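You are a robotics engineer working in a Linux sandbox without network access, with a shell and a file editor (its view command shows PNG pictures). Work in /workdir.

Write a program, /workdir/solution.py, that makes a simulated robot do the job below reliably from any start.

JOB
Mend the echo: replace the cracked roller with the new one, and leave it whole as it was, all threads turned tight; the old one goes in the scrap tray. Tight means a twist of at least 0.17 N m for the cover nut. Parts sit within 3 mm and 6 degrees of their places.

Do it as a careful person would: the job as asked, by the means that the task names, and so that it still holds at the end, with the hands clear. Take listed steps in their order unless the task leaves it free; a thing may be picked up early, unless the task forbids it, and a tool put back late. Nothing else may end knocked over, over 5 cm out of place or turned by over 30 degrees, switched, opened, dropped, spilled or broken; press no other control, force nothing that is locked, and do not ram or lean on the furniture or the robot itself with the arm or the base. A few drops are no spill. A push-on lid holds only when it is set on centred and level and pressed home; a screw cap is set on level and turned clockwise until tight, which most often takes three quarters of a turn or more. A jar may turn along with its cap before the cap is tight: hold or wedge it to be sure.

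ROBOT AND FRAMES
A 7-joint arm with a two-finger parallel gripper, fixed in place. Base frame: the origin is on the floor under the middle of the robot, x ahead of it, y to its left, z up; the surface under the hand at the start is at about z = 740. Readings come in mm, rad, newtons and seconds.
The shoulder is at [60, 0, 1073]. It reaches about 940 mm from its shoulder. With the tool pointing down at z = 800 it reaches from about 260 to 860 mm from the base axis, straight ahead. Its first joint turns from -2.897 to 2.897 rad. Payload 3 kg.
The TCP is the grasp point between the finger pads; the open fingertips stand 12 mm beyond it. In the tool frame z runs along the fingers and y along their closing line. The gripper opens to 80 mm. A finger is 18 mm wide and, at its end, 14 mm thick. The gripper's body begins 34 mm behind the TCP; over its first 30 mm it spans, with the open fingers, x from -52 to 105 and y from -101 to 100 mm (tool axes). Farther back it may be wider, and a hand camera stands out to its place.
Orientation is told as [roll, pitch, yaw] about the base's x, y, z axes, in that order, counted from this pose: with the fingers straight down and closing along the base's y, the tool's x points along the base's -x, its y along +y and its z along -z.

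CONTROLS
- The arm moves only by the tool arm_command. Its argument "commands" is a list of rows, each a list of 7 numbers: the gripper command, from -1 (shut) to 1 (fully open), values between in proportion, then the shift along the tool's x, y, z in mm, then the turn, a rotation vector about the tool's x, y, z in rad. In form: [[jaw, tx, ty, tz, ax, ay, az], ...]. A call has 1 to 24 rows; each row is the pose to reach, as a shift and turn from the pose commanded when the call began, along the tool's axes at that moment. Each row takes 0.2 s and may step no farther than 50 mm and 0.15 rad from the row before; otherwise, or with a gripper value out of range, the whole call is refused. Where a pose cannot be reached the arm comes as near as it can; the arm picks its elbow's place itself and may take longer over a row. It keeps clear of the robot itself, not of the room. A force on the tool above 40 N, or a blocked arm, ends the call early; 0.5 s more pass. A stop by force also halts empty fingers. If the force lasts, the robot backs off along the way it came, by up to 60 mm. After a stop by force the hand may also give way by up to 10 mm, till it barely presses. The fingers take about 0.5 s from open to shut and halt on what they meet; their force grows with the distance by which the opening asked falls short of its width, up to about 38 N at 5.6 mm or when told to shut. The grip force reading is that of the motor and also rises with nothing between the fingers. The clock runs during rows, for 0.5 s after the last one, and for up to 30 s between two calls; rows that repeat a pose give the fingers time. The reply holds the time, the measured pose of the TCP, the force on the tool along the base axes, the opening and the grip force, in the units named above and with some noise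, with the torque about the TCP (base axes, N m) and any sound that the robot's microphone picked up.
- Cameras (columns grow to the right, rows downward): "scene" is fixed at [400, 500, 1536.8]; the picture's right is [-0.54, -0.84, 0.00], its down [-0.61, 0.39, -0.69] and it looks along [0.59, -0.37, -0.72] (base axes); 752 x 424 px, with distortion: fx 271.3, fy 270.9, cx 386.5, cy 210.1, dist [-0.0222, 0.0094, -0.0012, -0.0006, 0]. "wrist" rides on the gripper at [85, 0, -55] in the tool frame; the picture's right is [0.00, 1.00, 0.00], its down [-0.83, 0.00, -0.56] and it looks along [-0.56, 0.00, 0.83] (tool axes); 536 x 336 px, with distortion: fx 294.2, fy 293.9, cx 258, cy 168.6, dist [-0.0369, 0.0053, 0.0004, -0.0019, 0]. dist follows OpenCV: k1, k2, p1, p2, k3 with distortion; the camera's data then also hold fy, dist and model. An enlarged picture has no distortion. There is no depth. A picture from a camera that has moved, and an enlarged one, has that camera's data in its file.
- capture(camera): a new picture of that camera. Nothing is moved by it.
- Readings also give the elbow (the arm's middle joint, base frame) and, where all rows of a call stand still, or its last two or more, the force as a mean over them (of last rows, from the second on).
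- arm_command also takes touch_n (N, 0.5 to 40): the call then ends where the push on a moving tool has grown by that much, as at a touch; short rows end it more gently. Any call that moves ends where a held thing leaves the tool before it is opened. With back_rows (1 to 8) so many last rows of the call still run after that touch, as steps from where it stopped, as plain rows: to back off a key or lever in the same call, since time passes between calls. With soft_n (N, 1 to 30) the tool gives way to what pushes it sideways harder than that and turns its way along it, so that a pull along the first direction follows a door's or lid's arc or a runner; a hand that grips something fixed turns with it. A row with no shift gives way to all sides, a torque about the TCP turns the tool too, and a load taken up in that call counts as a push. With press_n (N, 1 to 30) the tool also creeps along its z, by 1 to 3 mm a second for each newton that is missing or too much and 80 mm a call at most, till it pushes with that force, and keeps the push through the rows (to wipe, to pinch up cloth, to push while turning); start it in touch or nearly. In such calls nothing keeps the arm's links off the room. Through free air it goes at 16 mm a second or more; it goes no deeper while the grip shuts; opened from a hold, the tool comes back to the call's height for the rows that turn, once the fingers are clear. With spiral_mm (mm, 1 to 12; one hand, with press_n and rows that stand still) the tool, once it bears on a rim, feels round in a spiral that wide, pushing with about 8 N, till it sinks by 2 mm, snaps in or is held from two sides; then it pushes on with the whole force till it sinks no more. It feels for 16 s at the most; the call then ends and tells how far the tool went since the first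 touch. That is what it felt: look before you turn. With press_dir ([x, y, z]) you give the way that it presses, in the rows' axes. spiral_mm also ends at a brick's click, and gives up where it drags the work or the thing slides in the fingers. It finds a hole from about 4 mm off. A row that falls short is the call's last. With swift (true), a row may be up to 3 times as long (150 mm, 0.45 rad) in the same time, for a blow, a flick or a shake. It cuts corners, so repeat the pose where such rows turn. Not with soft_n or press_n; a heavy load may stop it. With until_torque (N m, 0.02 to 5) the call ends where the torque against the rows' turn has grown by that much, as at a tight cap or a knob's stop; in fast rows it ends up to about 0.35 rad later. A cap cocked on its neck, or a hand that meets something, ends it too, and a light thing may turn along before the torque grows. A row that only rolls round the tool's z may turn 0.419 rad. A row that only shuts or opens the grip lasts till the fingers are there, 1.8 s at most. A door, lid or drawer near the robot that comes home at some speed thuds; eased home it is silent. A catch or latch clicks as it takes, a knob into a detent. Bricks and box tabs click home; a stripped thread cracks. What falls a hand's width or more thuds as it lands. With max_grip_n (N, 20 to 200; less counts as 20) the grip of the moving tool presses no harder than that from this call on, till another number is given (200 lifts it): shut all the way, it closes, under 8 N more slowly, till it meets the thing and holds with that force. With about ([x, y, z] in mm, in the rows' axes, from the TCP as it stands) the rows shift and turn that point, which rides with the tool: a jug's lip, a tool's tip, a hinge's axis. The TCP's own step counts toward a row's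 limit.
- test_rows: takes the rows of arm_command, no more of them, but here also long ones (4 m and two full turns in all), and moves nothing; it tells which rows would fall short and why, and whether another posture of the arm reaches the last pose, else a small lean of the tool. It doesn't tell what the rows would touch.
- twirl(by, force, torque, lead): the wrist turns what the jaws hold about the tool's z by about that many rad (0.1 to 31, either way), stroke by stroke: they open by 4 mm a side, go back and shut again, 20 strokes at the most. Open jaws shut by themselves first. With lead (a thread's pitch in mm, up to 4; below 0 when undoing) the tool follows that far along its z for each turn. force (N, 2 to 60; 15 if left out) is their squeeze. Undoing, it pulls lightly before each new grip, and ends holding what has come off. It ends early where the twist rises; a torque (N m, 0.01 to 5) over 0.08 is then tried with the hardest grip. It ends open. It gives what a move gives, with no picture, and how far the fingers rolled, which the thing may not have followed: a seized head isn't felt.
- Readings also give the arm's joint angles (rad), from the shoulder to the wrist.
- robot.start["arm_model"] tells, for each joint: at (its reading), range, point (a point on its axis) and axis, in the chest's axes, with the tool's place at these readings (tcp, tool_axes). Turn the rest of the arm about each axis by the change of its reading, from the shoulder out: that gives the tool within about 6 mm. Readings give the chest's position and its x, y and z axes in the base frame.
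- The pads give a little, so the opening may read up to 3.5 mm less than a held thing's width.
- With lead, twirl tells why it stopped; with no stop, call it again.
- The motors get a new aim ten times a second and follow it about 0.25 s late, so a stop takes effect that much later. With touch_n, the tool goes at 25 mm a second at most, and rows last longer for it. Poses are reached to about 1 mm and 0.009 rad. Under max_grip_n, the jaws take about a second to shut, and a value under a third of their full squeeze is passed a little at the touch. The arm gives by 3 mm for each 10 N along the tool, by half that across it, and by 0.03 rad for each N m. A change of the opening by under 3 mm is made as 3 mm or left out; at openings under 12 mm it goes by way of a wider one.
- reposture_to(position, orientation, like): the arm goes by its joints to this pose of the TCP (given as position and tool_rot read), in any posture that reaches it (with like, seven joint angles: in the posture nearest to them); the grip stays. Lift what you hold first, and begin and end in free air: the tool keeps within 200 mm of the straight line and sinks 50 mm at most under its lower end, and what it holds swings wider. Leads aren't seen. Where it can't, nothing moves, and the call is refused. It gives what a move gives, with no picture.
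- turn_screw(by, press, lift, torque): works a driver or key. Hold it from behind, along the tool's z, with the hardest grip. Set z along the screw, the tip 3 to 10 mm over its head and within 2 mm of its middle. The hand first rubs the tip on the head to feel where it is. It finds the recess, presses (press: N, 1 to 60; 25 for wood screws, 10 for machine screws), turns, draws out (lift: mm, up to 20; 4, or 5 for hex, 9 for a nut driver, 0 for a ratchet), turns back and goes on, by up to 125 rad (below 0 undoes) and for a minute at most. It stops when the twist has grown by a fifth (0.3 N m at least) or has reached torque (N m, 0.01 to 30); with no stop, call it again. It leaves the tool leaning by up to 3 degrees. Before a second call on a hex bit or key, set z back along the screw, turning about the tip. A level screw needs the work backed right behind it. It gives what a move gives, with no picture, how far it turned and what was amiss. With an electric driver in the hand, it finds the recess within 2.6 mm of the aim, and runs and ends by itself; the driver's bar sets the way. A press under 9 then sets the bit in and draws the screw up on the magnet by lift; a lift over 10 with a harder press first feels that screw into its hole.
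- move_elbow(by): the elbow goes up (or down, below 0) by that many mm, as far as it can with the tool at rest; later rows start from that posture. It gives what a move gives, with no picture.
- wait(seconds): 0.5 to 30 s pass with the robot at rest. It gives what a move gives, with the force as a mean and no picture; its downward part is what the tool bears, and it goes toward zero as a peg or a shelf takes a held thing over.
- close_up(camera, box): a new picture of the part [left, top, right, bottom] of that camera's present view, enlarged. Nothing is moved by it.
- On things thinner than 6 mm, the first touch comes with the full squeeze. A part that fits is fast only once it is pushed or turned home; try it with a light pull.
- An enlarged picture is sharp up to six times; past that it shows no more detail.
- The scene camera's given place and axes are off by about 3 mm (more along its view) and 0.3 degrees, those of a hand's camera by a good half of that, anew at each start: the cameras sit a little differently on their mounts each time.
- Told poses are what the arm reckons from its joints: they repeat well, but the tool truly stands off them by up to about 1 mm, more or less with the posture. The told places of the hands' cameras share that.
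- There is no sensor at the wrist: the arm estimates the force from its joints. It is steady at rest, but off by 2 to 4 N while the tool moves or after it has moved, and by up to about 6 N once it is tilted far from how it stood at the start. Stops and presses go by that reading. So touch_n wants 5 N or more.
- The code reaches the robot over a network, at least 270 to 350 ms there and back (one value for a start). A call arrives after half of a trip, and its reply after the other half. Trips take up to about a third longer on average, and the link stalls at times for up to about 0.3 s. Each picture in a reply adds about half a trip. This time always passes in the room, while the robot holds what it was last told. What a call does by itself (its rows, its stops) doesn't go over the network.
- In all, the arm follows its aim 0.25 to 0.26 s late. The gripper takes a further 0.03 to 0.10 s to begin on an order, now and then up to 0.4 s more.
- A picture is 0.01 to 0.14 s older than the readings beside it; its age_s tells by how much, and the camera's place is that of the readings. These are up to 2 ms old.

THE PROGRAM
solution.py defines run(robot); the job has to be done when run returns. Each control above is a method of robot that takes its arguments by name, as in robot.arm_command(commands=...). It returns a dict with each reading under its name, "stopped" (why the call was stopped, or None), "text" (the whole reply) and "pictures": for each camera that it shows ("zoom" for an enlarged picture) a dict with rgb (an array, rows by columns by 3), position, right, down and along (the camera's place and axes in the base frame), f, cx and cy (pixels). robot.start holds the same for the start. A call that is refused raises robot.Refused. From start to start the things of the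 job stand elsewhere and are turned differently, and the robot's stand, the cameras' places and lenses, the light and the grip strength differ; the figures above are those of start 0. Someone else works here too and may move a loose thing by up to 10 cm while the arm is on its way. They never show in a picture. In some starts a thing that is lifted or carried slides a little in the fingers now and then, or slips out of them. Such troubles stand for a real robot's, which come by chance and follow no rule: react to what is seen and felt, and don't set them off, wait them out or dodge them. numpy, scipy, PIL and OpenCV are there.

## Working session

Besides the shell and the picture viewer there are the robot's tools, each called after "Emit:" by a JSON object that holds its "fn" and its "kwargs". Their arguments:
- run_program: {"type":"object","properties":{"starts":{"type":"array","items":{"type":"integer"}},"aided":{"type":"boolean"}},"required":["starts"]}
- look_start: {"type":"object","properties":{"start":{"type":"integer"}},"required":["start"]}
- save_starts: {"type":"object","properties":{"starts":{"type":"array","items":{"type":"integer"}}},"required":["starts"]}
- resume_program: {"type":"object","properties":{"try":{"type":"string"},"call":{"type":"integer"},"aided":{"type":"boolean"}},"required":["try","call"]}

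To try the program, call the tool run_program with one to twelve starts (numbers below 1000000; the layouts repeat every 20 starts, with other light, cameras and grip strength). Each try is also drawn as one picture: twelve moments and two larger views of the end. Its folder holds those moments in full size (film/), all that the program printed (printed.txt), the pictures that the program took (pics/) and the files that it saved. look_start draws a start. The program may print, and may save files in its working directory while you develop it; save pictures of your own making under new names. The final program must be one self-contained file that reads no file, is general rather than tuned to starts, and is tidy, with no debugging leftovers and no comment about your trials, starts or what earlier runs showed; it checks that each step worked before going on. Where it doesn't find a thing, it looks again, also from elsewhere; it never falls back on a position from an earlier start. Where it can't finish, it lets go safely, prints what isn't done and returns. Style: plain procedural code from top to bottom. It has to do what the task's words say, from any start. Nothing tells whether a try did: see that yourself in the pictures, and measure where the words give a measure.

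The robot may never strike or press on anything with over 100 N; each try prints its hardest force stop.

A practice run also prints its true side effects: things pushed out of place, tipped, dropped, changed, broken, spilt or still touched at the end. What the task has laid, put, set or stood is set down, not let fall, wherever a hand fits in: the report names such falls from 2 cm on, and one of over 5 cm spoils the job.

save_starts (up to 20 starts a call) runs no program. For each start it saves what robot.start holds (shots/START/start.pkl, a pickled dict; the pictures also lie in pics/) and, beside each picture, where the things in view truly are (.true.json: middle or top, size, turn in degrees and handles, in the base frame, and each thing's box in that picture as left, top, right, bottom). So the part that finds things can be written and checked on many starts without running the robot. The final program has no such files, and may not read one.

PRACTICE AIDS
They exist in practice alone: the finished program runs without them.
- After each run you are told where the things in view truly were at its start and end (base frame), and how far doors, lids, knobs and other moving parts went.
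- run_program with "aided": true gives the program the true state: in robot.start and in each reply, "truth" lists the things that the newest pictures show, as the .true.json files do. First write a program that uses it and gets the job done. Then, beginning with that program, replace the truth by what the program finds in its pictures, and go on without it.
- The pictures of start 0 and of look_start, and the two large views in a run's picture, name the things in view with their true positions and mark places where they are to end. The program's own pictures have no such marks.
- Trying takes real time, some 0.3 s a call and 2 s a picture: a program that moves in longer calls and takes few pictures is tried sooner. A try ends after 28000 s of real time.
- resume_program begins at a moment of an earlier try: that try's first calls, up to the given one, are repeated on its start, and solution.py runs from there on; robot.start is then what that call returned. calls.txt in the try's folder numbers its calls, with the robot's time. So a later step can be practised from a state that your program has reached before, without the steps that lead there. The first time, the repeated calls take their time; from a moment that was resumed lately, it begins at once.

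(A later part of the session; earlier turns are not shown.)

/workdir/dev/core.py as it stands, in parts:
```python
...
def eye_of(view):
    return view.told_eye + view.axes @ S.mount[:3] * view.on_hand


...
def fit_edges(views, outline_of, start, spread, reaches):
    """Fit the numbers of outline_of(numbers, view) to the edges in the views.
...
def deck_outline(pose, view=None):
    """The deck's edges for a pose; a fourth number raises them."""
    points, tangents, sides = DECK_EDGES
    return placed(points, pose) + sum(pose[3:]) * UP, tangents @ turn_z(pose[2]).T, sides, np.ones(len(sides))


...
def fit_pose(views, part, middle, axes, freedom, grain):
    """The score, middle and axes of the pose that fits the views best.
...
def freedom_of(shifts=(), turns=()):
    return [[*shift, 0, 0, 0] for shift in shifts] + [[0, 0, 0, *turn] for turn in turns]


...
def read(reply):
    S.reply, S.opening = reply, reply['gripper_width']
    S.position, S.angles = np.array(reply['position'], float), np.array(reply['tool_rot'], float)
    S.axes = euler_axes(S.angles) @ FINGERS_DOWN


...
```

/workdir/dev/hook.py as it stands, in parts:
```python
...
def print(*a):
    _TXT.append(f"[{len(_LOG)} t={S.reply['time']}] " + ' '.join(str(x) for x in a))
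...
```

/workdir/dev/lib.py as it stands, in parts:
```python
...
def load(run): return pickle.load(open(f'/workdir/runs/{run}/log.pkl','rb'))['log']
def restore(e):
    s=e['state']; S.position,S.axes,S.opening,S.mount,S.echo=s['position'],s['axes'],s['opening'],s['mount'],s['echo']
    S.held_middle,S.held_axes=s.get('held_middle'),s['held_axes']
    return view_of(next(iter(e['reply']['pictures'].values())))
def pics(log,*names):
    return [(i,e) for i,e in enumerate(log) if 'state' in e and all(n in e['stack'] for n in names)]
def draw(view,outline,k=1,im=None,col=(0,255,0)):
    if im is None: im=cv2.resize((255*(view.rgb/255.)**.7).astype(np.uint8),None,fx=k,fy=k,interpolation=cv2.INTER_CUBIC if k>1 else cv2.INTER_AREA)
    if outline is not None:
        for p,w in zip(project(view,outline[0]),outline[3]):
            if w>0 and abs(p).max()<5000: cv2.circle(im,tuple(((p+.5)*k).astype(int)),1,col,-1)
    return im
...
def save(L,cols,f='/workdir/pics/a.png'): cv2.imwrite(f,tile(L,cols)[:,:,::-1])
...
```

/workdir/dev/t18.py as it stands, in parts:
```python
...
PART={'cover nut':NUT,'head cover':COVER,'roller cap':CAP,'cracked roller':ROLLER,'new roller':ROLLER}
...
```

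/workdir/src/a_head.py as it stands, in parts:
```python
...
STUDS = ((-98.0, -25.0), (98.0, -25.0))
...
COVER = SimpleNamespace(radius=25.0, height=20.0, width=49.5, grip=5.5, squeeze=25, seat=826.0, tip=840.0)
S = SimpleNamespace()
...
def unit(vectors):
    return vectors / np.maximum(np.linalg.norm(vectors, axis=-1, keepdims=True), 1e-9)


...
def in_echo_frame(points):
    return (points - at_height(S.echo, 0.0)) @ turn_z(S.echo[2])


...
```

```bash
cd /workdir && head -30 dev/t18.py; cat > dev/t30.py <<'EOF'
exec(open('/workdir/dev/t18.py').read().split("if __name__")[0])
import multiprocessing as mp, os
def job(run):
    out=[]; log=load(run)
    for i,e in pics(log,'inspect_held'):
        view=restore(e); part=PART[e['state']['held']]
        x,y,z=S.axes.T; middle, axes = S.position + S.axes @ S.held_middle, S.axes @ S.held_axes
        fr = freedom_of([3*y, 12 * x, 20 * z], [0.15 * y]) if part is COVER else freedom_of([3*y, 7 * x, 7 * z], [0.3 * y])
        s,m,a=fit_pose([view], part, middle, axes, fr, 0.4)
        step=np.r_[(m-middle)@S.axes, Rotation.from_matrix(a@axes.T).as_rotvec()@S.axes]; sy=step[1]; step[1]=0
        sight=np.r_[unit((middle-eye_of(view))@S.axes),0,0,0]; across=step-(step@sight)*sight
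        out.append(f"{run} {i+1} {e['state']['held']:12s} s={s:.2f} y={sy:5.2f} x={step[0]:5.2f} z={step[2]:5.2f} rot={step[4]:5.2f} along={step@sight:5.1f} across={np.linalg.norm(across[:3])*np.sign(across[2]):5.2f} mount={S.mount[:3]}")
    return out
runs=sorted(os.path.basename(p) for p in glob.glob('/workdir/runs/'+sys.argv[1]))
with mp.Pool(4) as p:
    for o in p.map(job,runs): print('\n'.join(o))
EOF
nproc; time python3 dev/t30.py '022*'
```

```text
exec(open('/workdir/dev/lib.py').read())
PART={'cover nut':NUT,'head cover':COVER,'roller cap':CAP,'cracked roller':ROLLER,'new roller':ROLLER}
def setup(o):
    views=[restore(e) for e in o['es']]; st=o['es'][1]['state']
    S.tray=st['tray']; S.held=None
    S.cover_side=0.0; S.on_table=np.ones((501,501),bool)
    S.items=[SimpleNamespace(**dict(it,misses=[],part=PART[it['name']])) for it in st['items']]
    return views,S.items[o['k']]
def cases(pattern,kind):
    for f in sorted(glob.glob(f'/workdir/dev/loc/{pattern}.pkl')):
        seen=[]
        for o in pickle.load(open(f,'rb')):
            t=o['truth']; k='none' if t is None else 'tilt' if t['tilt']>5 else 'up'
            key=np.r_[t['centre'],t['tilt']] if t else np.r_[o['es'][1]['state']['items'][o['k']]['middle'],0]
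            if k!=kind or any(abs(key-s).max()<3 for s in seen): continue
            seen.append(key); yield o
if __name__=='__main__' and len(sys.argv)>2:
    L=[]
    for o in cases(sys.argv[1],sys.argv[2]):
        views,item=setup(o); t0=time.time()
        score,middle,axes=best_pose(views,item); t=o['truth']
        fine=[pose_scores(views,item.part,middle[None],axes[None],g)[0] for g in (0.3,)]
        tilt=round(np.degrees(np.arccos(np.clip(axes[2,2],-1,1))))
        print(o['run'][4:],o['n'],o['name'][-6:],f'{score:.2f}',np.array(fine),tilt,'|',(t['tilt'],(middle-t['centre']).round()) if t else in_echo_frame(middle).round(),f'{time.time()-t0:.1f}s',flush=True)
        if len(L)<30:
            for v in views:
                im=draw(v,part_outline(item.part,middle,axes,v)); p=np.clip(project(v,middle),(100,100),(436,236)).astype(int)
                L.append(label(im[p[1]-100:p[1]+100,p[0]-100:p[0]+100].copy(),f"{o['run'][9:]} {o['n']} {score:.2f}"))
    pass
2
022_start100 208 new roller   s=0.89 y=-0.08 x= 0.67 z= 0.30 rot=-0.00 along= -0.4 across= 0.63 mount=[ 4.25  1.2  -0.68]
022_start100 233 roller cap   s=0.74 y=-0.09 x= 0.81 z=-1.31 rot= 0.01 along= -1.4 across=-0.58 mount=[ 4.25  1.2  -0.68]
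022_start100 258 head cover   s=0.35 y= 0.48 x=-0.64 z= 0.62 rot=-0.00 along=  0.9 across= 0.15 mount=[ 4.25  1.2  -0.68]
022_start100 284 cover nut    s=0.72 y= 0.13 x=-0.22 z=-0.11 rot=-0.01 along=  0.1 across=-0.22 mount=[ 4.25  1.2  -0.68]
022_start100 353 cover nut    s=0.72 y= 0.27 x=-0.74 z= 1.12 rot=-0.01 along=  1.2 across= 0.48 mount=[ 4.25  1.2  -0.68]
022_start101 237 new roller   s=0.85 y= 0.48 x= 0.04 z=-0.11 rot=-0.01 along= -0.1 across=-0.07 mount=[ 0.95 -0.35  0.21]
022_start101 262 roller cap   s=0.63 y= 0.25 x=-0.01 z=-0.25 rot=-0.01 along= -0.1 across=-0.21 mount=[ 0.95 -0.35  0.21]
022_start101 287 head cover   s=0.31 y= 0.36 x=-0.38 z= 0.42 rot=-0.01 along=  0.5 across= 0.12 mount=[ 0.95 -0.35  0.21]
022_start101 313 cover nut    s=0.67 y=-0.27 x=-0.16 z= 0.43 rot= 0.01 along=  0.4 across= 0.24 mount=[ 0.95 -0.35  0.21]
022_start101 382 cover nut    s=0.73 y= 0.14 x=-0.20 z= 0.06 rot=-0.02 along=  0.2 across=-0.07 mount=[ 0.95 -0.35  0.21]
022_start102 229 new roller   s=0.84 y= 0.56 x=-0.03 z=-0.12 rot=-0.00 along= -0.0 across=-0.11 mount=[-2.02 -0.2   0.01]
022_start102 254 roller cap   s=0.68 y=-0.66 x= 2.06 z=-2.06 rot= 0.01 along= -2.9 across=-0.38 mount=[-2.02 -0.2   0.01]
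022_start102 280 head cover   s=0.28 y= 0.55 x=-0.43 z= 0.59 rot= 0.00 along=  0.7 across= 0.21 mount=[-2.02 -0.2   0.01]
022_start102 306 cover nut    s=0.70 y= 0.06 x=-1.24 z= 0.01 rot= 0.01 along=  1.0 across=-0.74 mount=[-2.02 -0.2   0.01]
022_start102 375 cover nut    s=0.75 y= 0.45 x= 1.00 z=-1.14 rot= 0.01 along= -1.5 across=-0.31 mount=[-2.02 -0.2   0.01]
022_start103 214 new roller   s=0.88 y=-0.38 x=-1.71 z=-0.19 rot= 0.00 along=  1.2 across=-1.19 mount=[ 0.31 -0.73 -1.49]
022_start103 240 roller cap   s=0.75 y=-0.56 x=-0.14 z=-1.39 rot= 0.01 along= -0.7 across=-1.19 mount=[ 0.31 -0.73 -1.49]
022_start103 265 head cover   s=0.33 y=-0.43 x=-0.72 z= 0.97 rot= 0.00 along=  1.1 across= 0.37 mount=[ 0.31 -0.73 -1.49]
022_start103 291 cover nut    s=0.73 y=-0.04 x= 1.00 z= 0.21 rot= 0.00 along= -0.7 across= 0.77 mount=[ 0.31 -0.73 -1.49]
022_start103 360 cover nut    s=0.73 y=-0.30 x= 1.41 z=-0.77 rot=-0.01 along= -1.6 across= 0.25 mount=[ 0.31 -0.73 -1.49]
022_start104 212 new roller   s=0.84 y=-0.20 x=-0.25 z=-0.50 rot= 0.00 along= -0.1 across=-0.55 mount=[ 2.75  0.11 -0.76]
022_start104 237 roller cap   s=0.70 y=-0.65 x= 0.39 z=-0.76 rot=-0.00 along= -0.8 across=-0.38 mount=[ 2.75  0.11 -0.76]
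022_start104 263 head cover   s=0.32 y=-0.08 x= 0.37 z=-0.02 rot= 0.00 along= -0.3 across= 0.20 mount=[ 2.75  0.11 -0.76]
022_start104 289 cover nut    s=0.79 y=-0.13 x= 1.13 z=-0.58 rot= 0.01 along= -1.3 across= 0.19 mount=[ 2.75  0.11 -0.76]
022_start104 428 cover nut    s=0.74 y=-0.14 x= 0.73 z=-0.35 rot= 0.00 along= -0.8 across= 0.15 mount=[ 2.75  0.11 -0.76]
022_start105 210 new roller   s=0.84 y=-0.73 x= 0.08 z=-0.71 rot= 0.00 along= -0.5 across=-0.53 mount=[-2.72 -2.18  2.15]
022_start105 235 roller cap   s=0.63 y=-0.99 x= 0.83 z=-1.06 rot= 0.01 along= -1.3 across=-0.36 mount=[-2.72 -2.18  2.15]
022_start105 260 head cover   s=0.33 y=-0.59 x=-0.65 z= 1.10 rot= 0.00 along=  1.2 across= 0.53 mount=[-2.72 -2.18  2.15]
022_start105 286 cover nut    s=0.72 y=-1.86 x= 2.16 z=-1.00 rot= 0.02 along= -2.3 across= 0.48 mount=[-2.72 -2.18  2.15]
022_start106 206 new roller   s=0.88 y=-0.22 x= 0.02 z=-0.22 rot=-0.00 along= -0.1 across=-0.16 mount=[ 2.38 -1.01 -3.07]
022_start106 231 roller cap   s=0.71 y=-0.76 x= 0.42 z=-2.10 rot= 0.00 along= -1.6 across=-1.40 mount=[ 2.38 -1.01 -3.07]
022_start106 257 head cover   s=0.35 y= 0.18 x=-1.05 z= 6.21 rot= 0.02 along=  4.5 across= 4.39 mount=[ 2.38 -1.01 -3.07]
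022_start106 309 cover nut    s=0.67 y=-0.73 x= 0.89 z=-0.38 rot=-0.00 along= -0.9 across= 0.23 mount=[ 2.38 -1.01 -3.07]
022_start106 378 cover nut    s=0.76 y=-0.58 x= 0.23 z= 0.35 rot=-0.01 along=  0.0 across= 0.42 mount=[ 2.38 -1.01 -3.07]
022_start107 216 new roller   s=0.87 y= 0.13 x= 0.40 z=-0.06 rot=-0.01 along= -0.4 across= 0.19 mount=[-0.35 -0.06  0.75]
022_start107 241 roller cap   s=0.72 y= 0.28 x=-0.34 z=-0.86 rot= 0.00 along= -0.2 across=-0.89 mount=[-0.35 -0.06  0.75]
022_start107 266 head cover   s=0.33 y= 0.16 x=-0.44 z= 0.29 rot=-0.01 along=  0.5 across=-0.02 mount=[-0.35 -0.06  0.75]
022_start107 292 cover nut    s=0.78 y= 0.62 x= 0.31 z=-0.25 rot=-0.00 along= -0.4 across=-0.02 mount=[-0.35 -0.06  0.75]
022_start107 361 cover nut    s=0.73 y= 1.04 x= 0.91 z= 0.12 rot=-0.01 along= -0.7 across= 0.63 mount=[-0.35 -0.06  0.75]
022_start108 212 new roller   s=0.88 y=-0.52 x= 0.56 z=-1.17 rot= 0.00 along= -1.1 across=-0.60 mount=[-0.59 -0.94 -1.27]
022_start108 237 roller cap   s=0.70 y=-0.17 x= 0.37 z=-1.14 rot= 0.01 along= -1.0 across=-0.68 mount=[-0.59 -0.94 -1.27]
022_start108 262 head cover   s=0.33 y= 0.60 x=-0.53 z= 0.88 rot=-0.00 along=  0.9 across= 0.40 mount=[-0.59 -0.94 -1.27]
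022_start108 288 cover nut    s=0.71 y= 0.05 x= 0.20 z=-0.79 rot= 0.00 along= -0.6 across=-0.51 mount=[-0.59 -0.94 -1.27]
022_start108 357 cover nut    s=0.71 y= 0.21 x= 1.09 z=-1.10 rot=-0.00 along= -1.5 across=-0.22 mount=[-0.59 -0.94 -1.27]
022_start109 231 new roller   s=0.86 y=-0.47 x=-0.20 z=-0.19 rot=-0.00 along=  0.1 across=-0.27 mount=[ 0.46 -0.1   0.98]
022_start109 256 roller cap   s=0.70 y=-0.38 x= 0.50 z=-0.62 rot= 0.01 along= -0.8 across=-0.21 mount=[ 0.46 -0.1   0.98]
022_start109 281 head cover   s=0.32 y= 0.27 x=-1.03 z= 0.54 rot=-0.01 along=  1.2 across=-0.14 mount=[ 0.46 -0.1   0.98]
022_start109 307 cover nut    s=0.75 y=-0.06 x= 0.91 z=-0.50 rot= 0.00 along= -1.0 across= 0.13 mount=[ 0.46 -0.1   0.98]
022_start109 376 cover nut    s=0.73 y=-0.01 x= 1.22 z=-0.72 rot= 0.01 along= -1.4 across= 0.14 mount=[ 0.46 -0.1   0.98]
022_start110 229 new roller   s=0.88 y= 0.21 x= 0.11 z=-0.30 rot= 0.00 along= -0.3 across=-0.18 mount=[-0.38 -0.6   2.88]
022_start110 254 roller cap   s=0.66 y= 0.74 x= 0.97 z=-0.84 rot= 0.01 along= -1.3 across=-0.12 mount=[-0.38 -0.6   2.88]
022_start110 279 head cover   s=0.34 y= 0.13 x=-0.35 z= 0.73 rot= 0.00 along=  0.7 across= 0.41 mount=[-0.38 -0.6   2.88]
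022_start110 305 cover nut    s=0.74 y=-0.25 x= 0.60 z= 0.03 rot= 0.01 along= -0.5 across= 0.38 mount=[-0.38 -0.6   2.88]
022_start110 374 cover nut    s=0.77 y= 0.26 x=-1.07 z= 0.64 rot=-0.02 along=  1.2 across=-0.11 mount=[-0.38 -0.6   2.88]
022_start111 211 new roller   s=0.88 y=-0.08 x=-0.45 z=-0.05 rot=-0.00 along=  0.3 across=-0.31 mount=[-0.69  1.56 -0.67]
022_start111 236 roller cap   s=0.67 y=-0.17 x= 0.08 z=-0.28 rot=-0.00 along= -0.2 across=-0.17 mount=[-0.69  1.56 -0.67]
022_start111 261 head cover   s=0.32 y= 0.04 x= 0.31 z= 1.00 rot=-0.00 along=  0.3 across= 0.99 mount=[-0.69  1.56 -0.67]
022_start111 287 cover nut    s=0.71 y=-0.84 x=-0.42 z= 0.51 rot=-0.03 along=  0.6 across= 0.15 mount=[-0.69  1.56 -0.67]
022_start111 356 cover nut    s=0.76 y=-0.02 x=-1.01 z= 1.09 rot=-0.01 along=  1.5 across= 0.26 mount=[-0.69  1.56 -0.67]
real	0m17.458s
user	0m28.006s
sys	0m5.828s
```

```bash
cd /workdir && cat > dev/t31.py <<'EOF'
exec(open('/workdir/dev/lib.py').read())
import os,collections
stops=collections.Counter()
for p in sorted(glob.glob('/workdir/runs/'+sys.argv[1])):
    run=os.path.basename(p); log=load(run); echo=None; cur=[]; out=[]; last=None
    for e in log:
        if 'state' in e and e['state']['echo'] is not None: echo=e['state']['echo']
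        if 'stroke' in e['stack']:
            S.echo=echo; q=in_echo_frame(np.array(e['reply']['position']))[:2]
            d=min(np.linalg.norm(q-s) for s in STUDS); kind='t' if 'tighten' in e['stack'] else 'u'
            cur.append(d); last=kind; stops[kind,str(e['reply']['stopped'])[18:70]]+=1
        elif 'swing_back' not in e['stack'] and 'unscrew' not in e['stack'] and cur:
            out.append(f"{last}{len(cur)}:{max(cur):.1f}"); cur=[]
    print(run,*out)
for k,v in stops.items(): print(k,v)
EOF
python3 dev/t31.py '02[12]*'
```

```text
021_start37 u12:1.4 u13:1.3 t19:2.6 t15:2.3
021_start40
021_start41
021_start42 u12:1.4 u13:1.6 t15:1.5
021_start45 u13:1.0 u12:0.9
021_start48 u13:1.5 u12:1.4
021_start50 u13:1.8 u12:2.2 t15:1.5 t15:1.2
021_start52 u12:0.9 u12:1.1 t15:2.0 t15:1.7
022_start100 u12:0.8 u12:0.8 t15:0.9 t15:2.2
022_start101 u12:1.3 u13:1.0 t15:1.0 t15:2.3
022_start102 u12:0.8 u13:1.1 t15:1.5 t15:2.2
022_start103 u12:1.5 u13:0.9 t15:1.5 t15:1.9
022_start104 u12:1.0 u13:1.4 t15:1.3 t15:1.5
022_start105 u13:1.5 u12:0.9 t7:16.1
022_start106 u12:1.2 u12:1.3 t15:1.3 t15:1.2
022_start107 u13:1.0 u13:1.0 t15:1.3 t15:1.2
022_start108 u13:2.0 u12:1.4 t15:1.5 t15:1.3
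022_start109 u12:0.7 u13:1.3 t15:1.2 t15:1.2
022_start110 u13:1.4 u12:0.9 t15:0.9 t15:1.0
022_start111 u13:1.1 u12:1.4 t15:1.4 t15:1.4
('u', '') 448
('t', '') 349
('t', 'the force on the tool passed its limit at 40 N (the ') 9
('t', 'the torque grew by the amount asked; the commanded p') 87
('t', 'the held thing left the tool; the commanded pose is ') 1
```

```bash
cd /workdir && grep -n -B8 -A12 "40 N" runs/021_start37/log.txt | cut -c1-230 | head -70; cat dev/calls.py
```

```text
94-[330 t=754.1]   locate cover nut [0.66 0.6  0.29 0.3  0.32 0.29 0.55 0.29 0.55 0.29] [124.86 448.06 809.54] [ 0.48 -0.51  0.  ] tilt 0
95-[330 t=754.1]   grasp cover nut 7.3 [0.  0.  8.5] 1.08 0.0 23.0 33.0
96-[333 t=770.3]   aim cover nut 0.69 [0.06 0.07 0.  ]
97-[338 t=779.0]   carry cover nut [835 859 863 870 874 874 874]
98-[340 t=781.4]   echo [ 1.06  1.54 -0.21] 0.61 40
99-[341 t=781.4]   held cover nut 0.77 [-0.71  0.    0.89 -0.   -0.02 -0.  ] along 1.1 across [0.19 0.26]
100-[343 t=784.6]   over cover nut [-0.87  0.33  0.41] 0.0
101-[345 t=787.2]   touch [ 0.13 -0.87 -0.29]
102:[373 t=853.5]    !! bring>fit>tighten>stroke>send stopped in row 1: the force on the tool passed its limit at 40 N (the readings are from after the stop); the c None [126.2, 373.9, 853.8] 
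103:[376 t=856.6]    !! bring>fit>tighten>stroke>send stopped in row 1: the force on the tool passed its limit at 40 N (the readings are from after the stop); the c None [125.3, 373.8, 852.7] 
104:[385 t=875.4]    !! bring>fit>tighten>stroke>send stopped in row 1: the force on the tool passed its limit at 40 N (the readings are from after the stop); the c None [126.0, 373.6, 852.6] 
105-[391 t=886.4]    !! bring>fit>tighten>stroke>send stopped in row 6: the torque grew by the amount asked; the commanded pose is now the measured one None [125.2, 373.3, 852.3] 
106-[391 t=888.6]   stop 1 0.8431853071795867
107-[394 t=891.3]    !! bring>fit>tighten>stroke>send stopped in row 4: the torque grew by the amount asked; the commanded pose is now the measured one None [126.1, 373.3, 851.7] 
108-[394 t=892.9]   stop 2 0.018000000000000238
109:[397 t=895.2]    !! bring>fit>tighten>stroke>send stopped in row 1: the force on the tool passed its limit at 40 N (the readings are from after the stop); the c None [125.4, 373.2, 851.8] 
110-[397 t=896.3]   stop 2 0.0030000000000001137
111-[400 t=898.6]    !! bring>fit>tighten>stroke>send stopped in row 3: the torque grew by the amount asked; the commanded pose is now the measured one None [126.3, 373.2, 851.5] 
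112-[400 t=900.3]   stop 3 0.008999999999999897
113-[407 t=909.9]   locate cover nut [0.77] [125.82 372.85 843.5 ] [ 0.31 -2.14  0.  ] tilt 0
114-[411 t=917.2]   locate cover nut [0.59 0.55 0.28 0.27 0.32 0.29 0.59 0.3  0.59 0.31] [191.71 517.04 809.55] [ 0.57 -2.21  0.  ] tilt 0
115-[411 t=917.2]   grasp cover nut 9.8 [0.  0.  8.5] 0.79 0.0 23.0 33.0
116-[414 t=932.5]   aim cover nut 0.69 [ 0.16 -0.26  0.  ]
117-[419 t=941.4]   carry cover nut [833 833 829 839 863 863 874 874 874]
118-[421 t=944.3]   echo [ 0.08 -2.01  0.61] 0.89 77
119-[422 t=944.3]   held cover nut 0.74 [-2.11  0.    1.84  0.   -0.02  0.  ] along 2.8 across [0.15 0.2 ]
120-[424 t=947.6]   over cover nut [-0.25  0.33 -0.24] 0.0
121-[425 t=948.9]   touch [0.05 0.03 5.46]
import pickle,sys,numpy as np
np.set_printoptions(precision=2,suppress=True,linewidth=220)
d=pickle.load(open(f'runs/{sys.argv[1]}/log.pkl','rb'))['log']
a,b=int(sys.argv[2]),int(sys.argv[3]); key=sys.argv[4] if len(sys.argv)>4 else None
for i in range(a,min(b,len(d))):
    e=d[i]; r=e['reply']
    if e['name']=='wait': continue
    t=[(t.get('centre'),t.get('yaw'),t.get('tilt')) for t in r.get('truth',[]) if key and key in t['name']]
    if 'position' in r: print(i+1,e['stack'][-3:-1],r['time'],r['position'],r['tool_rot'],'F',r['wrist_force'],'Mz',r['moment'][2],'w',r['gripper_width'],r['grasp_force'],np.array(r['joint angles']) if not key else '',str(r['stopped'] or '')[:18],r.get('heard') or '',*t)
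    else: print(i+1,e['name'],*t)
```

```bash
cd /workdir && python3 dev/calls.py 021_start37 360 400 zz | cut -c1-220; python3 - <<'EOF'
exec(open('/workdir/dev/lib.py').read())
log=load('021_start37'); e=log[339]; print(e['stack']); v=restore(e)
pose,share,found=fit_edges([v],deck_outline,S.echo,(2,2,0.02),(8,4,2))
im=draw(v,deck_outline(pose),2); draw(v,deck_outline(S.echo),2,im,(255,0,0)); save([im],1)
print(S.echo,pose,[ (t['name'],t.get('centre'),t.get('yaw')) for t in e['reply']['truth'] if 'echo' in t['name']])
EOF
```

```text
361 ['tighten', 'stroke'] 827.1 [124.1, 374.0, 854.5] [0.0, 0.007, 0.124] F [-2.3, -3.2, -1.5] Mz -0.04 w 22.6 36.9   
362 ['tighten', 'swing_back'] 830.1 [125.3, 374.8, 854.8] [0.002, -0.002, -3.011] F [-2.5, -1.7, -1.4] Mz -0.2 w 32.6 0.2   
363 ['move', 'follow'] 831.1 [126.0, 375.0, 854.6] [0.002, -0.002, -3.016] F [-2.3, -1.6, -0.6] Mz -0.14 w 32.6 0.0   
364 ['tighten', 'stroke'] 834.4 [124.3, 373.8, 853.8] [0.004, 0.005, 0.12] F [-4.7, -0.7, 0.1] Mz -0.18 w 22.6 37.0   
365 ['tighten', 'swing_back'] 837.6 [125.2, 375.2, 854.9] [0.0, -0.003, -3.002] F [-0.3, -0.4, -0.9] Mz -0.26 w 32.6 0.1   
366 ['move', 'follow'] 838.6 [126.1, 374.6, 853.8] [-0.004, 0.003, -3.026] F [1.0, 1.5, -0.5] Mz -0.22 w 32.6 0.1   
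367 ['tighten', 'stroke'] 841.9 [123.4, 373.5, 853.0] [0.002, 0.0, 0.119] F [-7.9, -4.8, -0.5] Mz -0.13 w 22.6 37.2   
368 ['tighten', 'swing_back'] 845.1 [125.6, 375.2, 854.4] [-0.002, 0.0, -3.011] F [0.0, -0.5, -0.3] Mz -0.21 w 32.6 0.0   
369 ['move', 'follow'] 846.0 [125.6, 375.0, 853.4] [-0.002, 0.002, -3.019] F [0.9, -0.3, 0.4] Mz -0.11 w 32.6 0.0   
370 ['tighten', 'stroke'] 849.4 [124.0, 373.7, 852.6] [0.0, 0.0, 0.12] F [-5.6, -3.3, -1.9] Mz -0.12 w 22.6 37.3   
371 ['tighten', 'swing_back'] 852.6 [125.6, 374.8, 852.9] [0.0, 0.003, -3.007] F [-1.7, -1.1, -0.7] Mz -0.14 w 32.6 0.0   
372 ['move', 'follow'] 853.5 [126.2, 374.8, 853.8] [0.002, 0.002, -3.023] F [-4.0, 0.4, -0.9] Mz -0.15 w 32.6 0.1   
373 ['tighten', 'stroke'] 854.5 [126.2, 373.9, 853.8] [0.003, 0.0, -3.023] F [-2.5, -3.1, 1.5] Mz -0.04 w 23.0 9.4  stopped in row 1:  
374 ['tighten', 'swing_back'] 855.7 [126.2, 373.9, 853.9] [0.004, 0.0, -3.012] F [-2.9, 0.0, -0.8] Mz -0.08 w 32.0 0.0   
375 ['move', 'follow'] 856.6 [125.2, 375.7, 852.8] [0.004, 0.002, -3.012] F [0.1, -1.2, -1.6] Mz -0.12 w 32.0 0.1   
376 ['tighten', 'stroke'] 857.7 [125.3, 373.8, 852.7] [0.002, -0.004, -3.014] F [3.2, -4.2, -0.1] Mz -0.12 w 23.0 8.1  stopped in row 1:  
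377 ['tighten', 'swing_back'] 859.1 [124.7, 374.4, 853.0] [0.002, -0.004, -3.014] F [-0.7, -1.5, -1.0] Mz -0.14 w 32.0 0.0   
378 ['move', 'follow'] 860.1 [126.3, 375.6, 852.7] [0.002, -0.003, -3.016] F [-1.3, -0.9, -0.4] Mz -0.14 w 32.0 0.1   
379 ['tighten', 'stroke'] 863.2 [123.8, 373.5, 852.2] [-0.004, 0.003, 0.131] F [-5.1, -8.2, 2.2] Mz 0.02 w 22.6 36.9   
380 ['tighten', 'swing_back'] 867.2 [126.1, 375.4, 853.3] [0.003, 0.0, -3.012] F [-1.3, -0.6, -1.2] Mz -0.11 w 32.6 0.1   
381 ['move', 'follow'] 868.2 [125.9, 375.0, 852.2] [-0.004, -0.003, -3.021] F [0.5, -1.3, 1.7] Mz -0.12 w 32.6 0.0   
382 ['tighten', 'stroke'] 871.2 [124.0, 373.3, 851.9] [0.0, 0.002, 0.124] F [-4.5, -11.6, 7.0] Mz -0.25 w 22.6 37.9   
383 ['tighten', 'swing_back'] 874.4 [125.6, 375.3, 852.0] [-0.007, 0.003, -3.012] F [-1.6, -1.6, -0.7] Mz -0.11 w 32.6 0.0   
384 ['move', 'follow'] 875.4 [126.1, 374.4, 852.7] [0.003, -0.002, -3.021] F [0.4, -2.3, 0.0] Mz -0.09 w 32.6 0.1   
385 ['tighten', 'stroke'] 876.4 [126.0, 373.6, 852.6] [0.005, -0.002, -3.021] F [-0.3, -3.7, 2.6] Mz -0.09 w 23.0 9.2  stopped in row 1:  
386 ['tighten', 'swing_back'] 878.2 [126.0, 373.6, 852.6] [0.003, -0.002, -3.011] F [-0.5, 1.4, -0.9] Mz -0.13 w 32.0 0.1   
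387 ['move', 'follow'] 879.2 [125.9, 375.5, 852.8] [0.003, -0.002, -3.021] F [-0.1, -0.6, 0.5] Mz -0.12 w 32.0 0.1   
388 ['tighten', 'stroke'] 882.5 [124.1, 373.2, 851.8] [-0.003, 0.005, 0.128] F [-4.5, -6.3, 0.7] Mz -0.1 w 22.6 37.4   
389 ['tighten', 'swing_back'] 885.5 [125.2, 375.5, 851.7] [0.002, -0.001, -3.014] F [0.3, 0.8, -0.2] Mz -0.03 w 32.6 0.0   
390 ['move', 'follow'] 886.4 [125.6, 374.9, 852.8] [0.002, -0.002, -3.021] F [-1.9, 1.4, -0.8] Mz 0.03 w 32.6 0.0   
391 ['tighten', 'stroke'] 888.6 [125.2, 373.3, 852.3] [0.002, 0.002, 2.419] F [0.5, -0.7, 2.0] Mz -0.12 w 22.7 37.5  stopped in row 6:  
392 ['tighten', 'swing_back'] 890.3 [125.2, 373.4, 851.8] [0.005, 0.0, -3.019] F [-0.9, -0.7, -1.7] Mz -0.21 w 32.6 0.1   
393 ['move', 'follow'] 891.3 [125.5, 374.8, 852.0] [-0.004, -0.004, -3.017] F [-0.5, -1.0, -0.5] Mz -0.04 w 32.6 0.1   
394 ['tighten', 'stroke'] 892.9 [126.1, 373.3, 851.7] [0.0, -0.005, -3.035] F [-1.2, -0.4, 1.3] Mz -0.18 w 22.7 36.1  stopped in row 4:  
395 ['tighten', 'swing_back'] 894.3 [126.0, 373.3, 851.7] [0.002, -0.003, -3.016] F [-0.5, -1.9, 0.9] Mz -0.13 w 32.6 0.0   
396 ['move', 'follow'] 895.2 [125.0, 375.2, 851.7] [0.002, -0.003, -3.016] F [1.8, -1.0, -1.5] Mz -0.11 w 32.6 0.0   
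397 ['tighten', 'stroke'] 896.3 [125.4, 373.2, 851.8] [0.005, -0.005, -3.019] F [2.8, -4.9, 1.6] Mz -0.08 w 23.0 8.9  stopped in row 1:  
398 ['tighten', 'swing_back'] 897.7 [124.8, 373.9, 851.9] [0.005, -0.005, -3.011] F [0.3, -1.5, 0.9] Mz -0.19 w 32.0 0.0   
399 ['move', 'follow'] 898.6 [126.0, 375.0, 851.7] [0.002, 0.002, -3.019] F [1.4, -1.4, 0.9] Mz -0.19 w 32.0 0.0   
400 ['tighten', 'stroke'] 900.3 [126.3, 373.2, 851.5] [0.003, 0.0, -3.028] F [0.9, -0.7, 2.7] Mz -0.2 w 22.6 36.9  stopped in row 3:  
['mend', 'bring', 'fit', 'look']
[174.61 461.28   0.81] [175.67 462.83   0.8 ] [('tape echo', [178.0, 459.0, 794.0], 46.0)]
```

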